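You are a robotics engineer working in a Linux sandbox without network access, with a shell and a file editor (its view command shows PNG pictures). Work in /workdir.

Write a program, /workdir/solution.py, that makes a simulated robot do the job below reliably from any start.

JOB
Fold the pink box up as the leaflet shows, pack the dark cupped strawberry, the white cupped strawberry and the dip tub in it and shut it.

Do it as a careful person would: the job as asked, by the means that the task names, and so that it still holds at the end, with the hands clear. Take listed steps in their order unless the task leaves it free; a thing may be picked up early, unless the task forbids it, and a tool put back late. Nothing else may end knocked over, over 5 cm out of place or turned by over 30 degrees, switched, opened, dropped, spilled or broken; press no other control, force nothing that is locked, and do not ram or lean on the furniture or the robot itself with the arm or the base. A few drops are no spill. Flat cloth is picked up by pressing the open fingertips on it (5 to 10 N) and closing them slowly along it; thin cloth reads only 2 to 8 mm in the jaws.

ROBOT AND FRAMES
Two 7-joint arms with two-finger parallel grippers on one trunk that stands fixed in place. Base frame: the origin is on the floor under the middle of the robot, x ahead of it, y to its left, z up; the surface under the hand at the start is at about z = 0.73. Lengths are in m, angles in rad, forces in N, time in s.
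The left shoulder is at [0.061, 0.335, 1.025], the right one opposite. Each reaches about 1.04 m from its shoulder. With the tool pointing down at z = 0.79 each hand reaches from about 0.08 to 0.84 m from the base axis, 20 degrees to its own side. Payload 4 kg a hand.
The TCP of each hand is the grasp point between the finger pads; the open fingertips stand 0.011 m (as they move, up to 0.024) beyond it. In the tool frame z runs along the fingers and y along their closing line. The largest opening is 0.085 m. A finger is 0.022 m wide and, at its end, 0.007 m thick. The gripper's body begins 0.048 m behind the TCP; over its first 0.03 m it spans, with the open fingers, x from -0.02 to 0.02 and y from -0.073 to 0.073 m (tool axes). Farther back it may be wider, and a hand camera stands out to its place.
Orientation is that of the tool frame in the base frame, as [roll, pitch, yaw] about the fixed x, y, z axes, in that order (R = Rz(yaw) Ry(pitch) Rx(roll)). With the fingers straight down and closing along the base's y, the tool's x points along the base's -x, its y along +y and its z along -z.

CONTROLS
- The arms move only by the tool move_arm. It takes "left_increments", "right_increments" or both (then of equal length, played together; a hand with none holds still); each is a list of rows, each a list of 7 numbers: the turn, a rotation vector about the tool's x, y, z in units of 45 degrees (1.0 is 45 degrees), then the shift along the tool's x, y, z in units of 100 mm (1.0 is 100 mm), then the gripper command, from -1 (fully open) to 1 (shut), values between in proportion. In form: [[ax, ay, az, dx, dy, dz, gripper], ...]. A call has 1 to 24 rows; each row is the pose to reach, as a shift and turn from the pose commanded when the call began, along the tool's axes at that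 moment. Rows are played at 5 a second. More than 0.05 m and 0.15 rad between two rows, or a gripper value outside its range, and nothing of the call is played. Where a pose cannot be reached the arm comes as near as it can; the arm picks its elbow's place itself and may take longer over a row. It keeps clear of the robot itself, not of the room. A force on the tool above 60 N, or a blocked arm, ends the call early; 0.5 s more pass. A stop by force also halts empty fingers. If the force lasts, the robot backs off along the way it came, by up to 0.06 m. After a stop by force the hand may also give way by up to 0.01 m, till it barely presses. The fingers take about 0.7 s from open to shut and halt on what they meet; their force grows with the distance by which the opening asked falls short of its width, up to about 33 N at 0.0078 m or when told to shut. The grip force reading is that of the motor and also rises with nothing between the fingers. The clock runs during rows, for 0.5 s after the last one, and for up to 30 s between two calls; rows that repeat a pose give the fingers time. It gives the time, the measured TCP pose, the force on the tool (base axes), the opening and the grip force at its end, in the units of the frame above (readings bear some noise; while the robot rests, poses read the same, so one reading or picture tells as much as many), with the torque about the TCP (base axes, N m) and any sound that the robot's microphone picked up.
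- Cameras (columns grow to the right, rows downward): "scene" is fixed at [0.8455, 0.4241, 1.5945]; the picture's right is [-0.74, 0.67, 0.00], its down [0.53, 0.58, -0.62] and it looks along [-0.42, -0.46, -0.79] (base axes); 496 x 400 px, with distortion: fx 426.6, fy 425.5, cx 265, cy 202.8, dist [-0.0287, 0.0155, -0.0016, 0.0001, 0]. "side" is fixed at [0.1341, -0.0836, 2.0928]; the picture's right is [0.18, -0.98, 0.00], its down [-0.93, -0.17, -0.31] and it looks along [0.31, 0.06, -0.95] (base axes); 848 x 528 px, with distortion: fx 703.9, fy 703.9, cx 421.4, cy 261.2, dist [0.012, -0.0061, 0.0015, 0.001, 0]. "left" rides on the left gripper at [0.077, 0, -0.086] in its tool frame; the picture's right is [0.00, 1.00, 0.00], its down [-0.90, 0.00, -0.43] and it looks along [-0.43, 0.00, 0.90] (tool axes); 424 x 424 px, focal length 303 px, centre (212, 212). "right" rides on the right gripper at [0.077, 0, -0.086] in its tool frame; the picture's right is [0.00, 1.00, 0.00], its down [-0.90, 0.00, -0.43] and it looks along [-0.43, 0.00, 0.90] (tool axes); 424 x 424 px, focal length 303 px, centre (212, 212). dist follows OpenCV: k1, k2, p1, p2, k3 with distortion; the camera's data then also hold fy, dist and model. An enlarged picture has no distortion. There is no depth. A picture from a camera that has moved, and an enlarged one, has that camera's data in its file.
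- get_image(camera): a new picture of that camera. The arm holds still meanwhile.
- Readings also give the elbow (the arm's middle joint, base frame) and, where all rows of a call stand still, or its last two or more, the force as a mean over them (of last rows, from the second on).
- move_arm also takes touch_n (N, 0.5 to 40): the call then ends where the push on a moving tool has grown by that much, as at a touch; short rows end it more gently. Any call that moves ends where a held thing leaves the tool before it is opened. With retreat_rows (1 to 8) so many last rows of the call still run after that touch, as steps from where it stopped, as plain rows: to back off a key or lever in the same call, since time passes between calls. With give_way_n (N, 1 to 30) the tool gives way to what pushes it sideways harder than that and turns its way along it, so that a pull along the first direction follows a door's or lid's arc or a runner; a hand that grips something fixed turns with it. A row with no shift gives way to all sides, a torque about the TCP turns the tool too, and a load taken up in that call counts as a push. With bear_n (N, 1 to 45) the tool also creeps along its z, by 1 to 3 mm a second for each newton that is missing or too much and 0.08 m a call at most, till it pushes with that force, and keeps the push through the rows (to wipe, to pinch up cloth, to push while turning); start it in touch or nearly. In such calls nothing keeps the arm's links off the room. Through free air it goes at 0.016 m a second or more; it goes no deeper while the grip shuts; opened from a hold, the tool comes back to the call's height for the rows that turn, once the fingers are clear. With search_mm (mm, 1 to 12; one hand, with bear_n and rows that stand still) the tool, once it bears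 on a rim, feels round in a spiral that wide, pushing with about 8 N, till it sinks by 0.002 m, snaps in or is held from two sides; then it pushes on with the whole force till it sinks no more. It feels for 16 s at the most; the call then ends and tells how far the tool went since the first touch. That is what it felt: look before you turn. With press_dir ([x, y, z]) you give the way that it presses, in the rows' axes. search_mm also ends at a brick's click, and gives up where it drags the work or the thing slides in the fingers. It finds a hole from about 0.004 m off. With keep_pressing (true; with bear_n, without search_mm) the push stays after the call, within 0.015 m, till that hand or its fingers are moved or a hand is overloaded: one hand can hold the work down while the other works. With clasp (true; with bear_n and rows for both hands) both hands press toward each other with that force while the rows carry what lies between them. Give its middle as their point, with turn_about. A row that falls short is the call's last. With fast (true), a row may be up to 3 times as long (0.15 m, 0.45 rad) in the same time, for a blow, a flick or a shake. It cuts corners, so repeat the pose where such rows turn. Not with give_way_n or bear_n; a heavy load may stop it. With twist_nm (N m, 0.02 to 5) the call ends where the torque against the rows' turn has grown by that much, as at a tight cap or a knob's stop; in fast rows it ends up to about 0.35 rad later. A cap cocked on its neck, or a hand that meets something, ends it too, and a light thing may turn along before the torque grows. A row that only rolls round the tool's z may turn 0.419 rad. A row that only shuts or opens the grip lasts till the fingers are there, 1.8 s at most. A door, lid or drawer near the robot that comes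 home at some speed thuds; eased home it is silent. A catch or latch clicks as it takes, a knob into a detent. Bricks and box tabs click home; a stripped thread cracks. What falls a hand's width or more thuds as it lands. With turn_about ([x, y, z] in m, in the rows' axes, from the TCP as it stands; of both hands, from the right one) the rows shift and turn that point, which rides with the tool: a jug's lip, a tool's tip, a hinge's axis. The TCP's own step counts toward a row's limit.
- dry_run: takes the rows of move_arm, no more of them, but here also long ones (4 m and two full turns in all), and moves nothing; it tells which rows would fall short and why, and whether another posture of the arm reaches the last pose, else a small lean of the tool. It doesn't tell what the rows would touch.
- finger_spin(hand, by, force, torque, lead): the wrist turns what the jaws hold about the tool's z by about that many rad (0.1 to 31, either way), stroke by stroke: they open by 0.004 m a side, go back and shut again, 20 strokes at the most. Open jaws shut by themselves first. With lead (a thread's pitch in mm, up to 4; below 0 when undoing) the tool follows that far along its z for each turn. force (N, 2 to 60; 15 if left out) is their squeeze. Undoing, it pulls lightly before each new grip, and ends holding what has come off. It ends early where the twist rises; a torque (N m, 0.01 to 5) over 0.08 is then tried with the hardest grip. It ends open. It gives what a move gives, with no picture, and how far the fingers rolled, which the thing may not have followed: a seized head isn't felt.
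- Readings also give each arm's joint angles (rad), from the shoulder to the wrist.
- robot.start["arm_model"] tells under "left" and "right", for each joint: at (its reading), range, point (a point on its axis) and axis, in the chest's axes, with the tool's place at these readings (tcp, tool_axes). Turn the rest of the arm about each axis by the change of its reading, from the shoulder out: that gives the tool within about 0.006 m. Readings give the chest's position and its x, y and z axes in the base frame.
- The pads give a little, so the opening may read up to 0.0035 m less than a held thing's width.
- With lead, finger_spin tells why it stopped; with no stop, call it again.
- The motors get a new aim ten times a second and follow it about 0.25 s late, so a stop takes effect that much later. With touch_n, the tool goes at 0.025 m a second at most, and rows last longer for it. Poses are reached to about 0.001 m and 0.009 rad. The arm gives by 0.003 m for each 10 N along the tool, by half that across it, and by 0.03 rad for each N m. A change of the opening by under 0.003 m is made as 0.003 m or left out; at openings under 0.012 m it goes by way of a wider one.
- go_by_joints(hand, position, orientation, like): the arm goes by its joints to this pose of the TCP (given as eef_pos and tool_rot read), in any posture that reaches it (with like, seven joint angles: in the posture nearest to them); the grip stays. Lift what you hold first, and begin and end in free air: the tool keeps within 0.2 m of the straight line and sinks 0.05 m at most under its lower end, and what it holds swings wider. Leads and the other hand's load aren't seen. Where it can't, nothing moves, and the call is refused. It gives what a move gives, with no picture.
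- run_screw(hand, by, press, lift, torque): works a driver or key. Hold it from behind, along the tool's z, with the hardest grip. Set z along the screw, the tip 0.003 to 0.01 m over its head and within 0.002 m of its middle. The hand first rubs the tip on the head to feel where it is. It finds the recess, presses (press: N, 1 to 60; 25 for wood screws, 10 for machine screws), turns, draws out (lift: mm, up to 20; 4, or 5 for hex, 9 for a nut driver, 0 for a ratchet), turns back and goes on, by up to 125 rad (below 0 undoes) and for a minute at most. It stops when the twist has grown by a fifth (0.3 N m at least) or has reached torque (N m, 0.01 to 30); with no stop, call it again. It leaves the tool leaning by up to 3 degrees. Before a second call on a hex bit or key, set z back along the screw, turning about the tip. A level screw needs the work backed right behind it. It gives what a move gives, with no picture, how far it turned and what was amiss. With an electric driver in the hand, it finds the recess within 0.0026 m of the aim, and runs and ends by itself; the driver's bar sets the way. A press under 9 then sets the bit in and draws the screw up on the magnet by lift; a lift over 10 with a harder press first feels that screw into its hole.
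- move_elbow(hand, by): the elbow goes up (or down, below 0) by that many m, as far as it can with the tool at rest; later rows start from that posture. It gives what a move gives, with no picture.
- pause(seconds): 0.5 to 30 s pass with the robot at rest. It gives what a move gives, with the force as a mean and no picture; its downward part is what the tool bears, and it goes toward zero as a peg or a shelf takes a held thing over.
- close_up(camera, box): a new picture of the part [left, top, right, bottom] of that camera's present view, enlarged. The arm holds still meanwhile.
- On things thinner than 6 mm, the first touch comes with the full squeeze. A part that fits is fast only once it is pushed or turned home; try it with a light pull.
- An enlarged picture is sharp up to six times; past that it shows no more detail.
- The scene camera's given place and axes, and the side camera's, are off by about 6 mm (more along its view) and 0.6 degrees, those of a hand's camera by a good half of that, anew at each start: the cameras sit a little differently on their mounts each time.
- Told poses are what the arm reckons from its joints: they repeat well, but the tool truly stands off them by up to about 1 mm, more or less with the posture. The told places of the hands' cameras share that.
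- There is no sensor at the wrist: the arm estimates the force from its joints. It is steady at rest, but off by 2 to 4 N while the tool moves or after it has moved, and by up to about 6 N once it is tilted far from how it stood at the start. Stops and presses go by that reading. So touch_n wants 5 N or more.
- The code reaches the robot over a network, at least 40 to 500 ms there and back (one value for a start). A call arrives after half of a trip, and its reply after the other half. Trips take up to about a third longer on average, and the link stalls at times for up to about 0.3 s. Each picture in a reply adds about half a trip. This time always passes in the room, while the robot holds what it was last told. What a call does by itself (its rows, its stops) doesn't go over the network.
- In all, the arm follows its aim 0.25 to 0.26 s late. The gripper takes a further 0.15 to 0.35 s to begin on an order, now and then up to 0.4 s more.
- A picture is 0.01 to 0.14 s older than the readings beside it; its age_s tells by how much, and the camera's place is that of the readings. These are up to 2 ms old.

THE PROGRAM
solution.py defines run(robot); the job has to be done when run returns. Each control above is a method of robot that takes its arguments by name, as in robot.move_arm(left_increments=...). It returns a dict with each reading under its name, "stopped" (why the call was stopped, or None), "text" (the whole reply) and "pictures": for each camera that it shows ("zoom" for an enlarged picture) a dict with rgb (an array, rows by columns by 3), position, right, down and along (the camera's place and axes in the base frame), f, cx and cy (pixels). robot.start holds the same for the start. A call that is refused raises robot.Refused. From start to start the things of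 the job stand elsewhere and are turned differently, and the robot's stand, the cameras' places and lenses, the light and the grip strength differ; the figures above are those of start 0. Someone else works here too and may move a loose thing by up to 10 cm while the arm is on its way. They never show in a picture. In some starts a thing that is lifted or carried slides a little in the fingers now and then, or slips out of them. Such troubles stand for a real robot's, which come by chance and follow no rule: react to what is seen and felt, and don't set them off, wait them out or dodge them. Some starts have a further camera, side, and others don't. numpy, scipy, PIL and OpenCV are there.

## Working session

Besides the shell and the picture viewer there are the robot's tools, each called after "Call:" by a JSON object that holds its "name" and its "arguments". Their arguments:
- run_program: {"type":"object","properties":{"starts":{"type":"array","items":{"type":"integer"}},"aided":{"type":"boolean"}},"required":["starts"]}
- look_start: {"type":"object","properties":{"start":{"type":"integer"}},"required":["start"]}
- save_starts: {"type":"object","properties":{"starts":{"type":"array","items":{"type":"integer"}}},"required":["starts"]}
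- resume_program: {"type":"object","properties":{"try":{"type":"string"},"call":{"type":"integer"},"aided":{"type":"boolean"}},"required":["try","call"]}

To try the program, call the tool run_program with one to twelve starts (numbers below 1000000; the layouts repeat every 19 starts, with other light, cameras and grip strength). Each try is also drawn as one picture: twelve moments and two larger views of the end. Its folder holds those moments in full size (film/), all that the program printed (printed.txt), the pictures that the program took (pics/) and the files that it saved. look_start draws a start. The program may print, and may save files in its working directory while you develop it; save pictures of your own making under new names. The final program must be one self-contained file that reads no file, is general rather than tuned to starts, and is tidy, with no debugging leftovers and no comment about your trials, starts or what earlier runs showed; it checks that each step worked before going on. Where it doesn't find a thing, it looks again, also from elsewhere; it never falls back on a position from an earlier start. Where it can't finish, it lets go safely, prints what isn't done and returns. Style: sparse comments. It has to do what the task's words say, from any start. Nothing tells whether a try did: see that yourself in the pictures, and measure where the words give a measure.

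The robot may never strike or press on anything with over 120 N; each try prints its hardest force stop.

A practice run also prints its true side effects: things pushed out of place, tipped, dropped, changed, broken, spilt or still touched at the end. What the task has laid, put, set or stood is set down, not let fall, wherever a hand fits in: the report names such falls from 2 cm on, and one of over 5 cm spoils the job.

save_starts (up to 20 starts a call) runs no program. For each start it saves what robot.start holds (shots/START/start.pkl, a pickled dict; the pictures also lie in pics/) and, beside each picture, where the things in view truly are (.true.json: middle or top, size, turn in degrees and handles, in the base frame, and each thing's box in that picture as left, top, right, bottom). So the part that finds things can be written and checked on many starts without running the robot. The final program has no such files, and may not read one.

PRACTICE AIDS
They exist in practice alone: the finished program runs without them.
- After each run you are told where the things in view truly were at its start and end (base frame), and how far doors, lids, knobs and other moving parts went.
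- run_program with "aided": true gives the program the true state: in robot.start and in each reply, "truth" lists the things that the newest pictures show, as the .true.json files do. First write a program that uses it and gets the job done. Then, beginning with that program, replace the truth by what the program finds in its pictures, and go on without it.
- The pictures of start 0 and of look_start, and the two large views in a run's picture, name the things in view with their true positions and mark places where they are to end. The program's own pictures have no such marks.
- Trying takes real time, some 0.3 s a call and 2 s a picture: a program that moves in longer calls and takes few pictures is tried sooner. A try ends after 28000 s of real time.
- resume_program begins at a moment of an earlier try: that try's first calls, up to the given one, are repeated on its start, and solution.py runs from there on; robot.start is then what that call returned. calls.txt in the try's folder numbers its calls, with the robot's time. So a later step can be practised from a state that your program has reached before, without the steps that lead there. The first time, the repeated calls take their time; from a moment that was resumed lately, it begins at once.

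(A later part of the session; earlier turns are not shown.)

View /workdir/view/m.png

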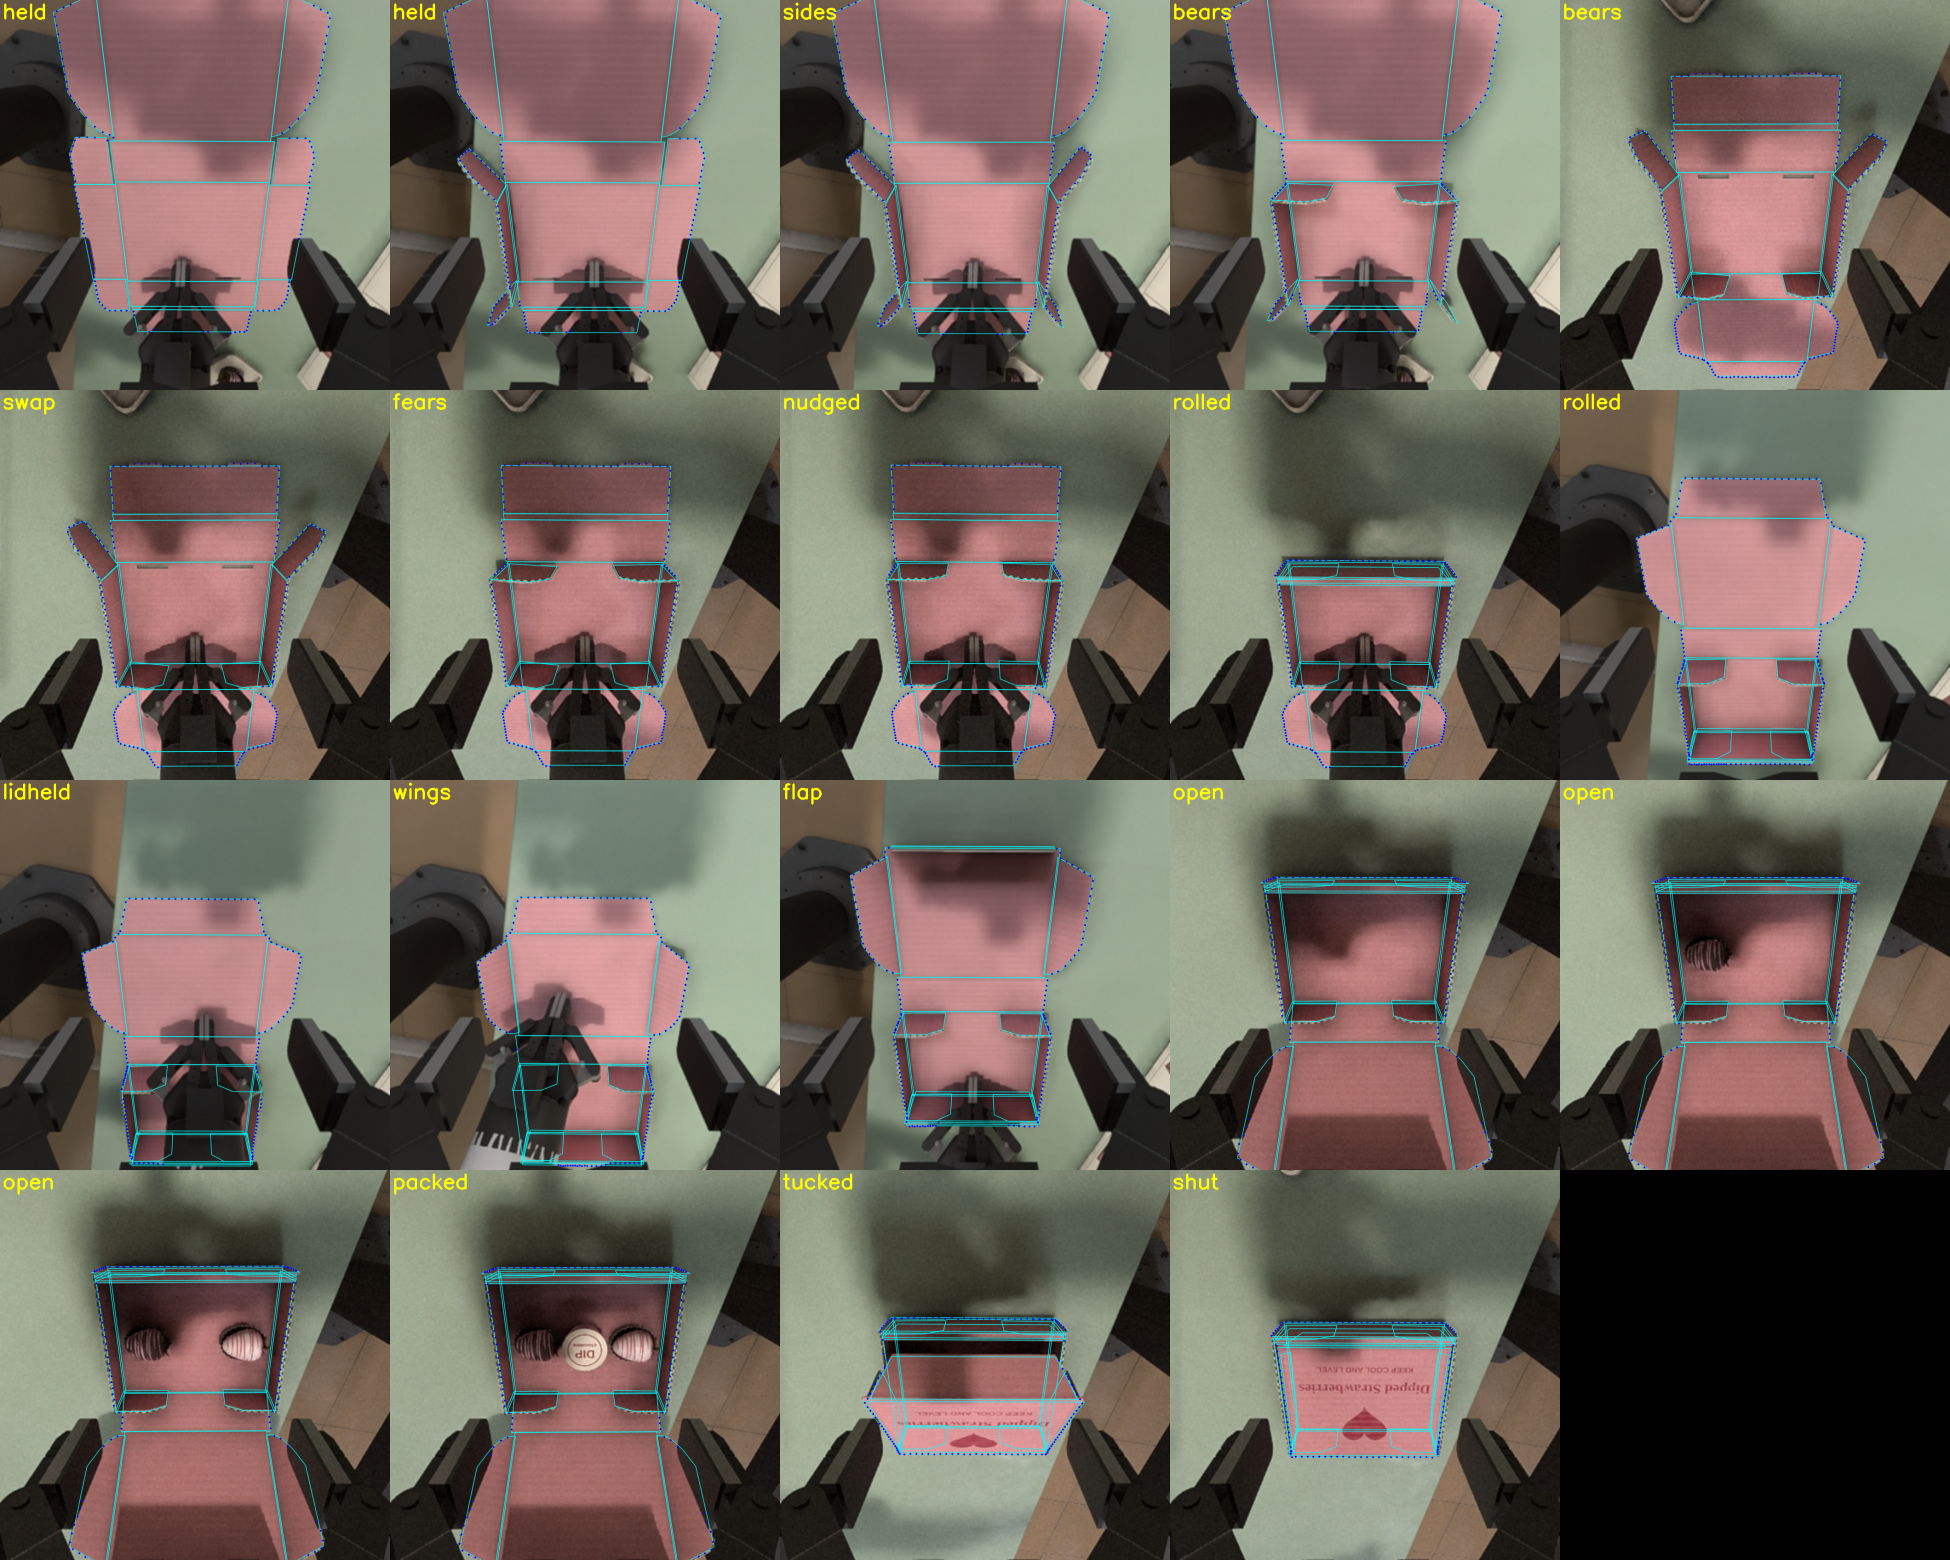

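```bash
cd /workdir; wc dev/*.py; cat dev/b.sh dev/lg.sh
```

```text
  191  1059  7632 dev/core.py
   66   274  3661 dev/dbg.py
  225  1627 10879 dev/fold.py
   65   455  3353 dev/item.py
  246  1455 12572 dev/job.py
   87   316  4672 dev/lib0.py
   13    59   811 dev/mont.py
   19    74  1364 dev/off.py
  166  1254  9227 dev/see.py
   15    37   798 dev/vis.py
   29    77  1821 dev/x.py
   66   138  3212 dev/x_full_aided.py
 1188  6825 60002 total
cd /workdir; cat dev/core.py dev/see.py dev/item.py dev/fold.py dev/job.py dev/dbg.py $1 > solution.py; python3 -m py_compile solution.py; date +%T
# condensed logs: sh dev/lg.sh RUN
for d in /workdir/runs/$1*; do echo == $d; grep -vE "look 0.[6-9].  err [^=]*$|hold \[| bent | pinch | down " $d/log.txt | sed -E 's/  +/ /g; s/\[ /[/g' | cut -c1-${2:-130}; done
```

```bash
cd /workdir; cat dev/core.py dev/fold.py
```

```text
import re

import cv2
import numpy as np
from scipy.optimize import least_squares
from scipy.spatial.transform import Rotation

TABLE = 0.730
HANDS = ('left', 'right')
SHOULDER = {'left': np.array([0.061, 0.335, 1.025]), 'right': np.array([0.061, -0.335, 1.025])}
DOWN = np.diag([-1.0, 1.0, -1.0])


class Halt(Exception):
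    """A move did not go as meant; the step can be tried again."""


class Stuck(Exception):
    """The job cannot go on."""


def vec(*a):
    return np.array(a, float)


def turn(x=0.0, y=0.0, z=0.0):
    return Rotation.from_rotvec([x, y, z], degrees=True).as_matrix()


def sind(a):
    return np.sin(np.radians(a))


def cosd(a):
    return np.cos(np.radians(a))


def reach(w):
    """How far the fingertips stand beyond the TCP at opening w (mm)."""
    return np.sqrt(57.15 ** 2 - (w / 2 - 5.3) ** 2) - 32.9


def bearing(d):
    return np.degrees(np.arctan2(d[1], d[0]))


def heading(R, near):
    """Where the hand's camera stands about the upright, as the angle that lies nearest to near."""
    return (bearing((R[0, 0] - R[1, 1], R[1, 0] + R[0, 1])) - near + 180) % 360 - 180 + near


class Frame:
    """A place on the table; local coordinates are in mm, angles in degrees."""

    def __init__(self, x, y, yaw):
        self.x, self.y, self.yaw = x, y, yaw
        self.o, self.R = vec(x, y, TABLE), turn(z=yaw)

    def world(self, p):
        return self.o + np.asarray(p, float) @ self.R.T / 1000

    def local(self, p):
        return (np.asarray(p, float) - self.o) @ self.R * 1000

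    def pose(self, tip, head, lean=(0, 0), w=0.0, off=(0, 0)):
        """Tool pose with its camera toward head and its body leaning along lean. The point
        that lies off from the middle of the fingertips (local axes, upright) comes to tip."""
        tilt = self.R @ turn(-lean[1], lean[0])
        p = self.world(tip) - tilt @ vec(off[0], off[1], -reach(w)) / 1000
        return p, tilt @ turn(z=head - 180) @ DOWN, w


def apart(a, b):
    return np.linalg.norm(a.o - b.o) * 1000


def in_reach(h, pose):
    """The pose, leaned about its fingertips to or from the shoulder as far as the arm's reach asks."""
    p, R, w = pose
    tip = p + R[:, 2] * reach(w) / 1000
    for _ in range(25):
        arm = p - R[:, 2] * 0.31 - SHOULDER[h]
        if 0.275 < np.linalg.norm(arm) < 0.705:
            break
        R = turn(*vec(arm[1], -arm[0], 0) / np.hypot(*arm[:2]) * np.sign(np.linalg.norm(arm) - 0.5)) @ R
        p = tip - R[:, 2] * reach(w) / 1000
    return p, R, w


class Arms:
    def __init__(self, robot):
        self.robot, self.last, self.pressing = robot, robot.start, {}
        self.aim = {h: (*self.pose(h), self.opening(h)) for h in HANDS}

    def pose(self, h):
        return (np.array(self.last[h + '_eef_pos']),
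                Rotation.from_euler('xyz', self.last[h + '_tool_rot']).as_matrix())

    def opening(self, h):
        return self.last[h + '_opening'] * 1000

    def force(self, h):
        return np.array(self.last[h + '_contact_force'])

    def rows(self, h, way, step, spin):
        p, R, w = self.aim[h]
        out = []
        for p1, R1, w1 in way:
            rv = Rotation.from_matrix(R.T @ R1).as_rotvec()
            n = int(np.ceil(max(np.linalg.norm(p1 - p) * 1000 / step, np.linalg.norm(rv) / spin, 1) - 1e-6))
            out += [(p + (p1 - p) * t, R @ Rotation.from_rotvec(rv * t).as_matrix(), w + (w1 - w) * t)
                    for t in np.arange(1, n + 1) / n]
            p, R, w = p1, R1, w1
        return out

    def move(self, step=30, spin=0.145, carrying=False, **args):
        """Takes each named hand through its list of poses. True if touch_n ended the move."""
        ways = {h: self.rows(h, args.pop(h), step, spin) for h in HANDS if h in args}
        done, n = 0, max(map(len, ways.values()))
        while done < n:
            part = {h: (way + way[-1:] * n)[done:min(done + 24, n)] for h, way in ways.items()}
            for h, way in part.items():
                p0, R0, _ = self.aim[h]
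                args[h + '_increments'] = [
                    np.r_[Rotation.from_matrix(R0.T @ R).as_rotvec(degrees=True) / 45, R0.T @ (p - p0) * 10,
                          np.clip(1 - 2 * w / 85, -1, 1)].tolist() for p, R, w in way]
            self.last = self.robot.move_arm(**args)
            self.note()
            why = self.last['stopped'] or ''.join(re.findall(r'out of reach.*', self.last['text'])[:1])
            if not why:
                self.aim.update({h: way[-1] for h, way in part.items()})
                done += 24
                continue
            row = int((re.findall(r'row (\d+)', why) or [1])[0])
            wanted = {**self.aim, **{h: way[min(row, len(way)) - 1] for h, way in part.items()}}
            touched = 'as much as was asked' in why
            # A stop makes the measured poses the commanded ones, which takes the press off a holding hand.
            eased = [h for h in self.pressing if h not in ways and self.force(h)[2] < 20]
            for h in HANDS:
                p, R = self.pose(h)
                if touched and h in ways:
                    line = wanted[h][0] - self.aim[h][0]
                    p, R = self.aim[h][0] + line * (line @ (p - self.aim[h][0])) / (line @ line + 1e-12), wanted[h][1]
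                if h in ways or h in eased or h not in self.pressing:
                    self.aim[h] = p, R, wanted[h][2]
            if eased:
                self.move(step=10, **{h: [wanted[h]] * 2 for h in eased})
            if touched:
                return True
            miss = max(np.linalg.norm(self.aim[h][0] - wanted[h][0]) for h in ways)
            if not ('left the tool' in why and not carrying or 'out of reach' in why and miss < 0.004):
                raise Halt(why)
            done += row
        return False

    def wait(self, seconds):
        self.last = self.robot.pause(seconds=seconds)

    def note(self):
        pass

    def tip(self, h, frame):
        p, R = self.pose(h)
        return frame.local(p + R[:, 2] * reach(self.opening(h)) / 1000)

    def wrist(self, pose):
        return pose[0] - pose[1][:, 2] * 0.31

    def route(self, h, goal, height):
        """Poses that lead up to a height, across (turning the way the wrist allows) and down to goal."""
        p0, R0, w0 = self.aim[h]
        p1, R1, w1 = goal
        roll = np.degrees(self.last[h + '_joint angles'][6]) * (1 if h == 'right' else -1)
        h0 = heading(R0, bearing(self.wrist(self.aim[h]) - self.last[h + '_elbow']) + roll)
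        h1 = heading(R1, bearing(self.wrist(goal) - SHOULDER[h]))
        tilt0, tilt1 = (Rotation.from_matrix(R @ DOWN.T @ turn(z=180 - a)).as_rotvec() for R, a in ((R0, h0), (R1, h1)))
        a, b = (vec(p[0], p[1], max(p[2], TABLE + height / 1000)) for p in (p0, p1))
        n = int(max(abs(h1 - h0) / 8, np.linalg.norm(b - a) / 0.045, np.linalg.norm(tilt1 - tilt0) / 0.1)) + 1
        way = [(a, R0, w0)] if a[2] > p0[2] + 0.002 else []
        for t in np.arange(1, n + 1) / n:
            R = Rotation.from_rotvec(tilt0 + (tilt1 - tilt0) * t).as_matrix() @ turn(z=h0 + (h1 - h0) * t - 180) @ DOWN
            way.append((a + (b - a) * t, R, w1))
        return [in_reach(h, pose) for pose in way + [goal, goal]]

    def go(self, height=110, carrying=False, **goals):
        self.move(step=48, carrying=carrying, **{h: self.route(h, goal, height) for h, goal in goals.items()})

    def lower(self, h, pose, **args):
        """Goes to a pose where nothing should be in the way, feeling for it."""
        if self.move(touch_n=14, **{h: [pose]}, **args):
            raise Halt('something is in the way')


def hold(arms, box, h, at, head, lean):
    """Presses the shut fingertips on the card with about 40 N and no sideways push."""
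    tip = vec(*at, 3 + 9 * sind(np.hypot(*lean)))

    def pose(shift):
        return box.pose(tip + shift, head, lean)

    arms.go(**{h: pose((0, 0, 58))})
    arms.lower(h, pose((0, 0, 4)))
    arms.pressing[h] = pose((0, 0, 0))
    back = box.local(SHOULDER[h])[:2] - at
    shift = vec(*back / np.linalg.norm(back) * 3, -15)
    for _ in range(2):
        arms.move(step=6, **{h: [pose(shift)] * 3})
        force = box.R.T @ arms.force(h)
        if force[2] < 8:
            raise Halt('nothing under the holding hand')
        shift = (shift + vec(*np.clip(force[:2] * 0.5, -4, 4), 0)) * min(40 / force[2], -42 / shift[2])
    arms.move(step=6, **{h: [pose(shift)] * 2})


def let_go(arms):
    for h in list(arms.pressing):
        p, R, w = arms.pressing.pop(h)
        arms.move(step=8, **{h: [(p, R, w), (p, R, w), (p + (0, 0, 0.012), R, w)]})


def raise_panel(arms, box, h, hinge, out, length, head, angle, push):
    """Lifts a flat panel by friction on its edge (with push), takes it anew from below and bends it to angle."""
    hinge, out, low, depth = vec(*hinge), vec(*out), -1.3, 11

    def pad(r, z, w=45.0):
        return box.pose((*(hinge + out * r), z), head, out * 4.5, w, out * w / 2)

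    arms.go(**{h: pad(length + 5, 58, 75)})
    if push:
        arms.lower(h, pad(length + 5, 8, 75))
        arms.move(step=4, **{h: [pad(length + 4, low + 0.6, 75), pad(length + 1, low, 75)] + [pad(length - 4, low, 75)] * 2})
        edge = (arms.tip(h, box)[:2] - hinge) @ out + 37.5
        print('   edge', round(edge, 1), box.R.T @ arms.force(h), arms.tip(h, box))
        way = [pad(edge - push / 2, low, 75), pad(edge - push, low, 75)]
        for a in range(0, 56, 6):
            r = edge - push * np.interp(a, (20, 50), (1, 0.5))
            way.append(pad(r * cosd(a), low + r * sind(a), 75))
        arms.move(**{h: way})
        print('   lifted', box.R.T @ arms.force(h), arms.tip(h, box))
        arms.move(step=12, **{h: [pad(length * cosd(30) + 2, length * sind(50), 70), pad(length + 3, length * sind(35), 62)]})
    way = [pad(length + 3, 2, 55)]
    way += [pad(length * cosd(a) + 1.5 * sind(a), max(2, length * sind(a) + 1.5 - depth)) for a in range(18, 91, 8)]
    r = length - depth
    over = [pad(r * cosd(a) + 1.5 * sind(a), r * sind(a) + 1.5 - 1.5 * cosd(a))
            for a in np.linspace(90, angle, int(angle - 70) // 11)[1:]]
    arms.move(step=12, **{h: way + over})
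    arms.wait(5 if angle > 120 else 0.5)
    print('   bent', box.R.T @ arms.force(h), arms.tip(h, box))
    arms.move(**{h: over[-2::-2] + [pad(10, r + 2), pad(14, length + 12)]})


def turn_ear(arms, box, h, su, sv, head, start):
    """Sweeps the shut fingers round an ear's upright hinge."""
    def at(a, z=10):
        along, normal = vec(-su * sind(a), sv * cosd(a)), vec(su * cosd(a), sv * sind(a))
        half = 7 * abs(normal[0]) + 11 * abs(normal[1])
        tip = vec(su * 92.5, sv * 73.2) + along * 40 + normal * (half + 1.5)
        return in_reach(h, box.pose((*tip, z), head, normal * np.interp(a, (70, 110), (0, 12))))

    arms.go(**{h: at(start, 60)})
    arms.lower(h, at(start))
    arms.move(step=16, **{h: [at(a) for a in np.linspace(start + 20, 158, 18)]})
    arms.wait(3)
    arms.move(step=16, **{h: [at(a) for a in np.linspace(158, 75, 5)[1:]] + [at(75, 62)]})


def nudge_side(arms, box, h, su, deep):
    def at(u, z):
        return in_reach(h, box.pose((su * u, -50, z), 270))

    arms.go(70, **{h: at(116, 60)})
    arms.move(step=10, **{h: [at(116, 34), at(101, 34)] + [at(96 - deep, 34)] * 3 + [at(110, 36), at(112, 62)]})


def raise_front(arms, box, h, push):
    """Lifts the front panel by friction on its far edge, in three strokes as its creases give."""
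    out, length, low = vec(0, -1), 103.5, -1.3

    def pad(r, z, tilt, w=82.0):
        return box.pose((0, -76.5 - r, z + 7 * sind(tilt) - 0.6), 360, out * tilt, w, out * w / 2)

    def arc(top, overlap, tilt):
        way = [pad(edge + 4, low + 0.6, tilt), pad(edge + 1, low, tilt), pad(edge - push, low, tilt)]
        for a in np.r_[0:15:2, 15:top + 1:4]:
            r = edge - push * np.interp(a, (40, 85), (1, 0))
            way.append(pad(r * cosd(a), low + max(0, r * sind(a) - overlap), tilt, np.interp(a, (50, 85), (82, 45))))
        return way

    arms.go(**{h: pad(length + 4, 50, 3.5)})
    arms.lower(h, pad(length + 4, 6, 3.5))
    arms.move(step=5, **{h: [pad(length + 3, low + 0.6, 3.5), pad(length + 1, low, 3.5)] + [pad(length - 5, low, 3.5)] * 2})
    edge = -76.5 - arms.tip(h, box)[1] + 41
    print('   edge', round(edge, 1), box.R.T @ arms.force(h), arms.tip(h, box))
    arms.move(step=8, **{h: arc(35, 0, 3.5)[2:] + [pad(edge + 4, 45, 6), pad(edge + 4, 12, 6)]})
    arms.move(step=8, **{h: arc(47, 1, 6)})
    arms.move(step=16, **{h: [pad(edge * cosd(35) + 6, 66, 8), pad(edge + 4, 35, 8), pad(edge + 4, 10, 8)]})
    arms.move(step=10, **{h: arc(91, 10, 8)})
    arms.wait(2)
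    arms.move(step=16, **{h: [pad(r, z, 8, 45) for r, z in ((30, 92), (60, 88), (90, 88))]})


def roll_front(arms, box, h):
    """Pushes the front panel up and over the ears, and pinches its two walls together."""
    def inner(v, z, w=0.0):
        return box.pose((0, v, z), 360, w=w, off=(0, w / 2))

    def outer(w, z=3.5):
        return box.pose((0, -78, z), 360, w=w, off=(0, -w / 2))

    arms.go(**{h: inner(-179, 90)})
    way = [inner(-179, 52)] + [inner(-85 - 103.5 * cosd(a), max(52, 103.5 * sind(a) - 19)) for a in range(35, 91, 5)]
    way += [inner(-85 + 45 * sind(a), 56 + 29 * cosd(a)) for a in range(10, 91, 10)]
    arms.move(step=16, **{h: way})
    arms.move(step=3, **{h: [inner(-40, 56, 48)]})
    arms.move(step=4, **{h: [inner(-41, 42, 48), inner(-43, 32, 44), inner(-45, 24, 40), inner(-47, 13, 38), inner(-48, 3.5, 36)]})
    print('   down', box.R.T @ arms.force(h), arms.tip(h, box))
    arms.move(step=1.5, **{h: [outer(28), outer(18), outer(8)]})
    for w in (0, 8, 20):
        arms.move(**{h: [(*outer(9)[:2], w)]})
        print('   pinch', box.R.T @ arms.force(h), arms.tip(h, box), round(arms.opening(h), 1))
    arms.move(step=10, **{h: [(*outer(9, 70)[:2], 20)]})


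def press_rim(arms, box, h):
    """Presses the tabs into their slots. True if they click, or if the rim stands as low as they let it."""
    arms.go(70, **{h: box.pose((0, -72, 62), 360)})
    arms.move(step=4, **{h: [box.pose((0, -72, 38), 360)]})
    home = 'click' in arms.last['text'] or 48 < arms.tip(h, box)[2] < 52
    print('   rim', box.R.T @ arms.force(h), arms.tip(h, box))
    arms.move(step=8, **{h: [box.pose((0, -72, 70), 360)]})
    return home


def on_lid(wall, lid, s, d=0.0):
    """(v, z) of the point s along the lid from its crease and d below its middle plane."""
    slope = wall + lid
    return vec(76.5 + 49.3 * cosd(wall) + s * cosd(slope) - d * sind(slope),
               1.5 + 49.3 * sind(wall) + s * sind(slope) + d * cosd(slope))


def lift_lid(arms, box, h):
    """Takes the lid by its flap and bends it up far enough for the fingers to get under it."""
    def grip(a, w, above=12):
        lean = a + 11
        return box.pose((0, *on_lid(a, 0, 143.2) + above * vec(-sind(lean), cosd(lean))), 360, (0, -lean), w)

    arms.go(**{h: grip(0, 40, 50)})
    arms.move(step=10, **{h: [grip(0, 40)] * 2})
    arms.move(step=4, **{h: [grip(0, 0)] * 3})
    arms.move(step=12, **{h: [grip(a, 0) for a in range(3, 43, 3)]})
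    arms.wait(2)
    arms.move(step=12, **{h: [grip(a, 0) for a in range(38, 21, -4)]})
    arms.move(**{h: [grip(22, 30)]})
    arms.move(step=15, **{h: [grip(22, 30, 60)]})


def raise_lid(arms, box, h):
    """Pushes the lid up from behind till the back wall stands and the lid's own crease has given."""
    def behind(wall, lid, lean):
        m = min(lean, 90 - wall - lid)
        v, z = on_lid(wall, lid, 143.2, -1.5) - 22 * vec(sind(m), cosd(m))
        return box.pose((0, v, max(z, 4 + 22 * sind(lean))), 90, (0, lean), off=(0, -11))

    arms.go(150, **{h: box.pose((0, 285, 20), 90, (0, 35), off=(0, -11))})
    arms.move(step=14, **{h: [behind(a, 8, np.interp(a, (10, 50, 90), (35, 20, 10))) for a in range(2, 91, 4)]})
    arms.move(step=12, **{h: [behind(90, a, 10) for a in range(12, 37, 4)]})
    arms.wait(4)
    way = [behind(90 - a, 36 - a / 2, 10) for a in range(8, 49, 8)]
    arms.move(step=20, **{h: way + [box.pose((0, 250, 200), 90, (0, 10))] * 2})


def tuck_wings(arms, box, wall, lid):
    """Each hand folds a wing in with its front finger and pushes the lid on with its rear one."""
    def at(wall, lid, u, w, ahead=0.0, deepest=24.0):
        poses = {}
        for h, su in (('left', 1), ('right', -1)):
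            lean = (su * 14, su * 4)
            across = vec(-su * sind(20), cosd(20), 0)
            rear = turn(-lean[1], lean[0]) @ across * w
            d = min(deepest, rear[1] * sind(wall + lid) - rear[2] * cosd(wall + lid) - 1.5)
            v, z = on_lid(wall, lid, 102, d)
            corner = -across[:2] * w / 2 - vec(su * cosd(20), sind(20)) * 11
            poses[h] = box.pose((su * u, v - ahead, z), 360 + su * 20, lean, w, corner)
        return poses

    def move(poses, step):
        arms.move(step=step, **{h: [p[h] for p in poses] for h in HANDS})
        print('   tuck', *[x for h in HANDS for x in (box.R.T @ arms.force(h), arms.tip(h, box))])

    arms.go(250, **at(wall, lid, 128, 80, 0, 18))
    move([at(wall, lid, 82, 80, 0, 18)] * 2, 5)
    move([at(a, np.interp(a, (45, 60, 80), (16, 20, 30)), 82, np.interp(a, (45, 60, 75), (70, 46, 31)))
          for a in range(50, 81, 5) if a > wall], 12)
    move([at(83, 34, 82, 31, 1), at(86, 38, 82, 31, 3), at(88, 42, 82, 31, 4), at(90, 46, 83, 31, 6)], 6)
    move([at(90, 51, 85, 31, 8), at(90, 56, 87, 31, 9)] + [at(90, 60, 91, 31, 9)] * 2, 6)
    move([at(90, 54, 100, 44, 9, 12), at(90, 54, 130, 44, 9, 12)], 6)


def shut_lid(arms, box):
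    """The left hand lowers the lid while the right keeps the flap behind the front wall."""
    def top(lid, deep=0.0):
        return box.pose((0, *on_lid(90, lid, 105, deep - 1.5 - 22 * max(0, sind(lid - 70)))), 90, (0, 20), off=(0, -11))

    def front(v):
        return box.pose((0, v, 58), 270, (0, -30), off=(0, 11))

    arms.go(190, left=top(50), right=front(-105))
    arms.move(step=5, left=[top(a) for a in (55, 60, 64, 68, 68)])
    arms.move(step=5, right=[front(-75), front(-61), front(-61)])
    arms.move(step=5, left=[top(a) for a in (72, 75, 78, 78)])
    arms.move(step=8, right=[front(-100)])
    arms.move(step=5, left=[top(a) for a in (82, 86, 90, 90)])
    arms.move(step=3, left=[top(90, 3)] * 3)
    print('   shut', box.R.T @ arms.force('left'), arms.tip('left', box))
    arms.move(step=4, left=[top(90, -6), top(90, -12)])
    arms.move(step=15, left=[top(90, -100)])
```

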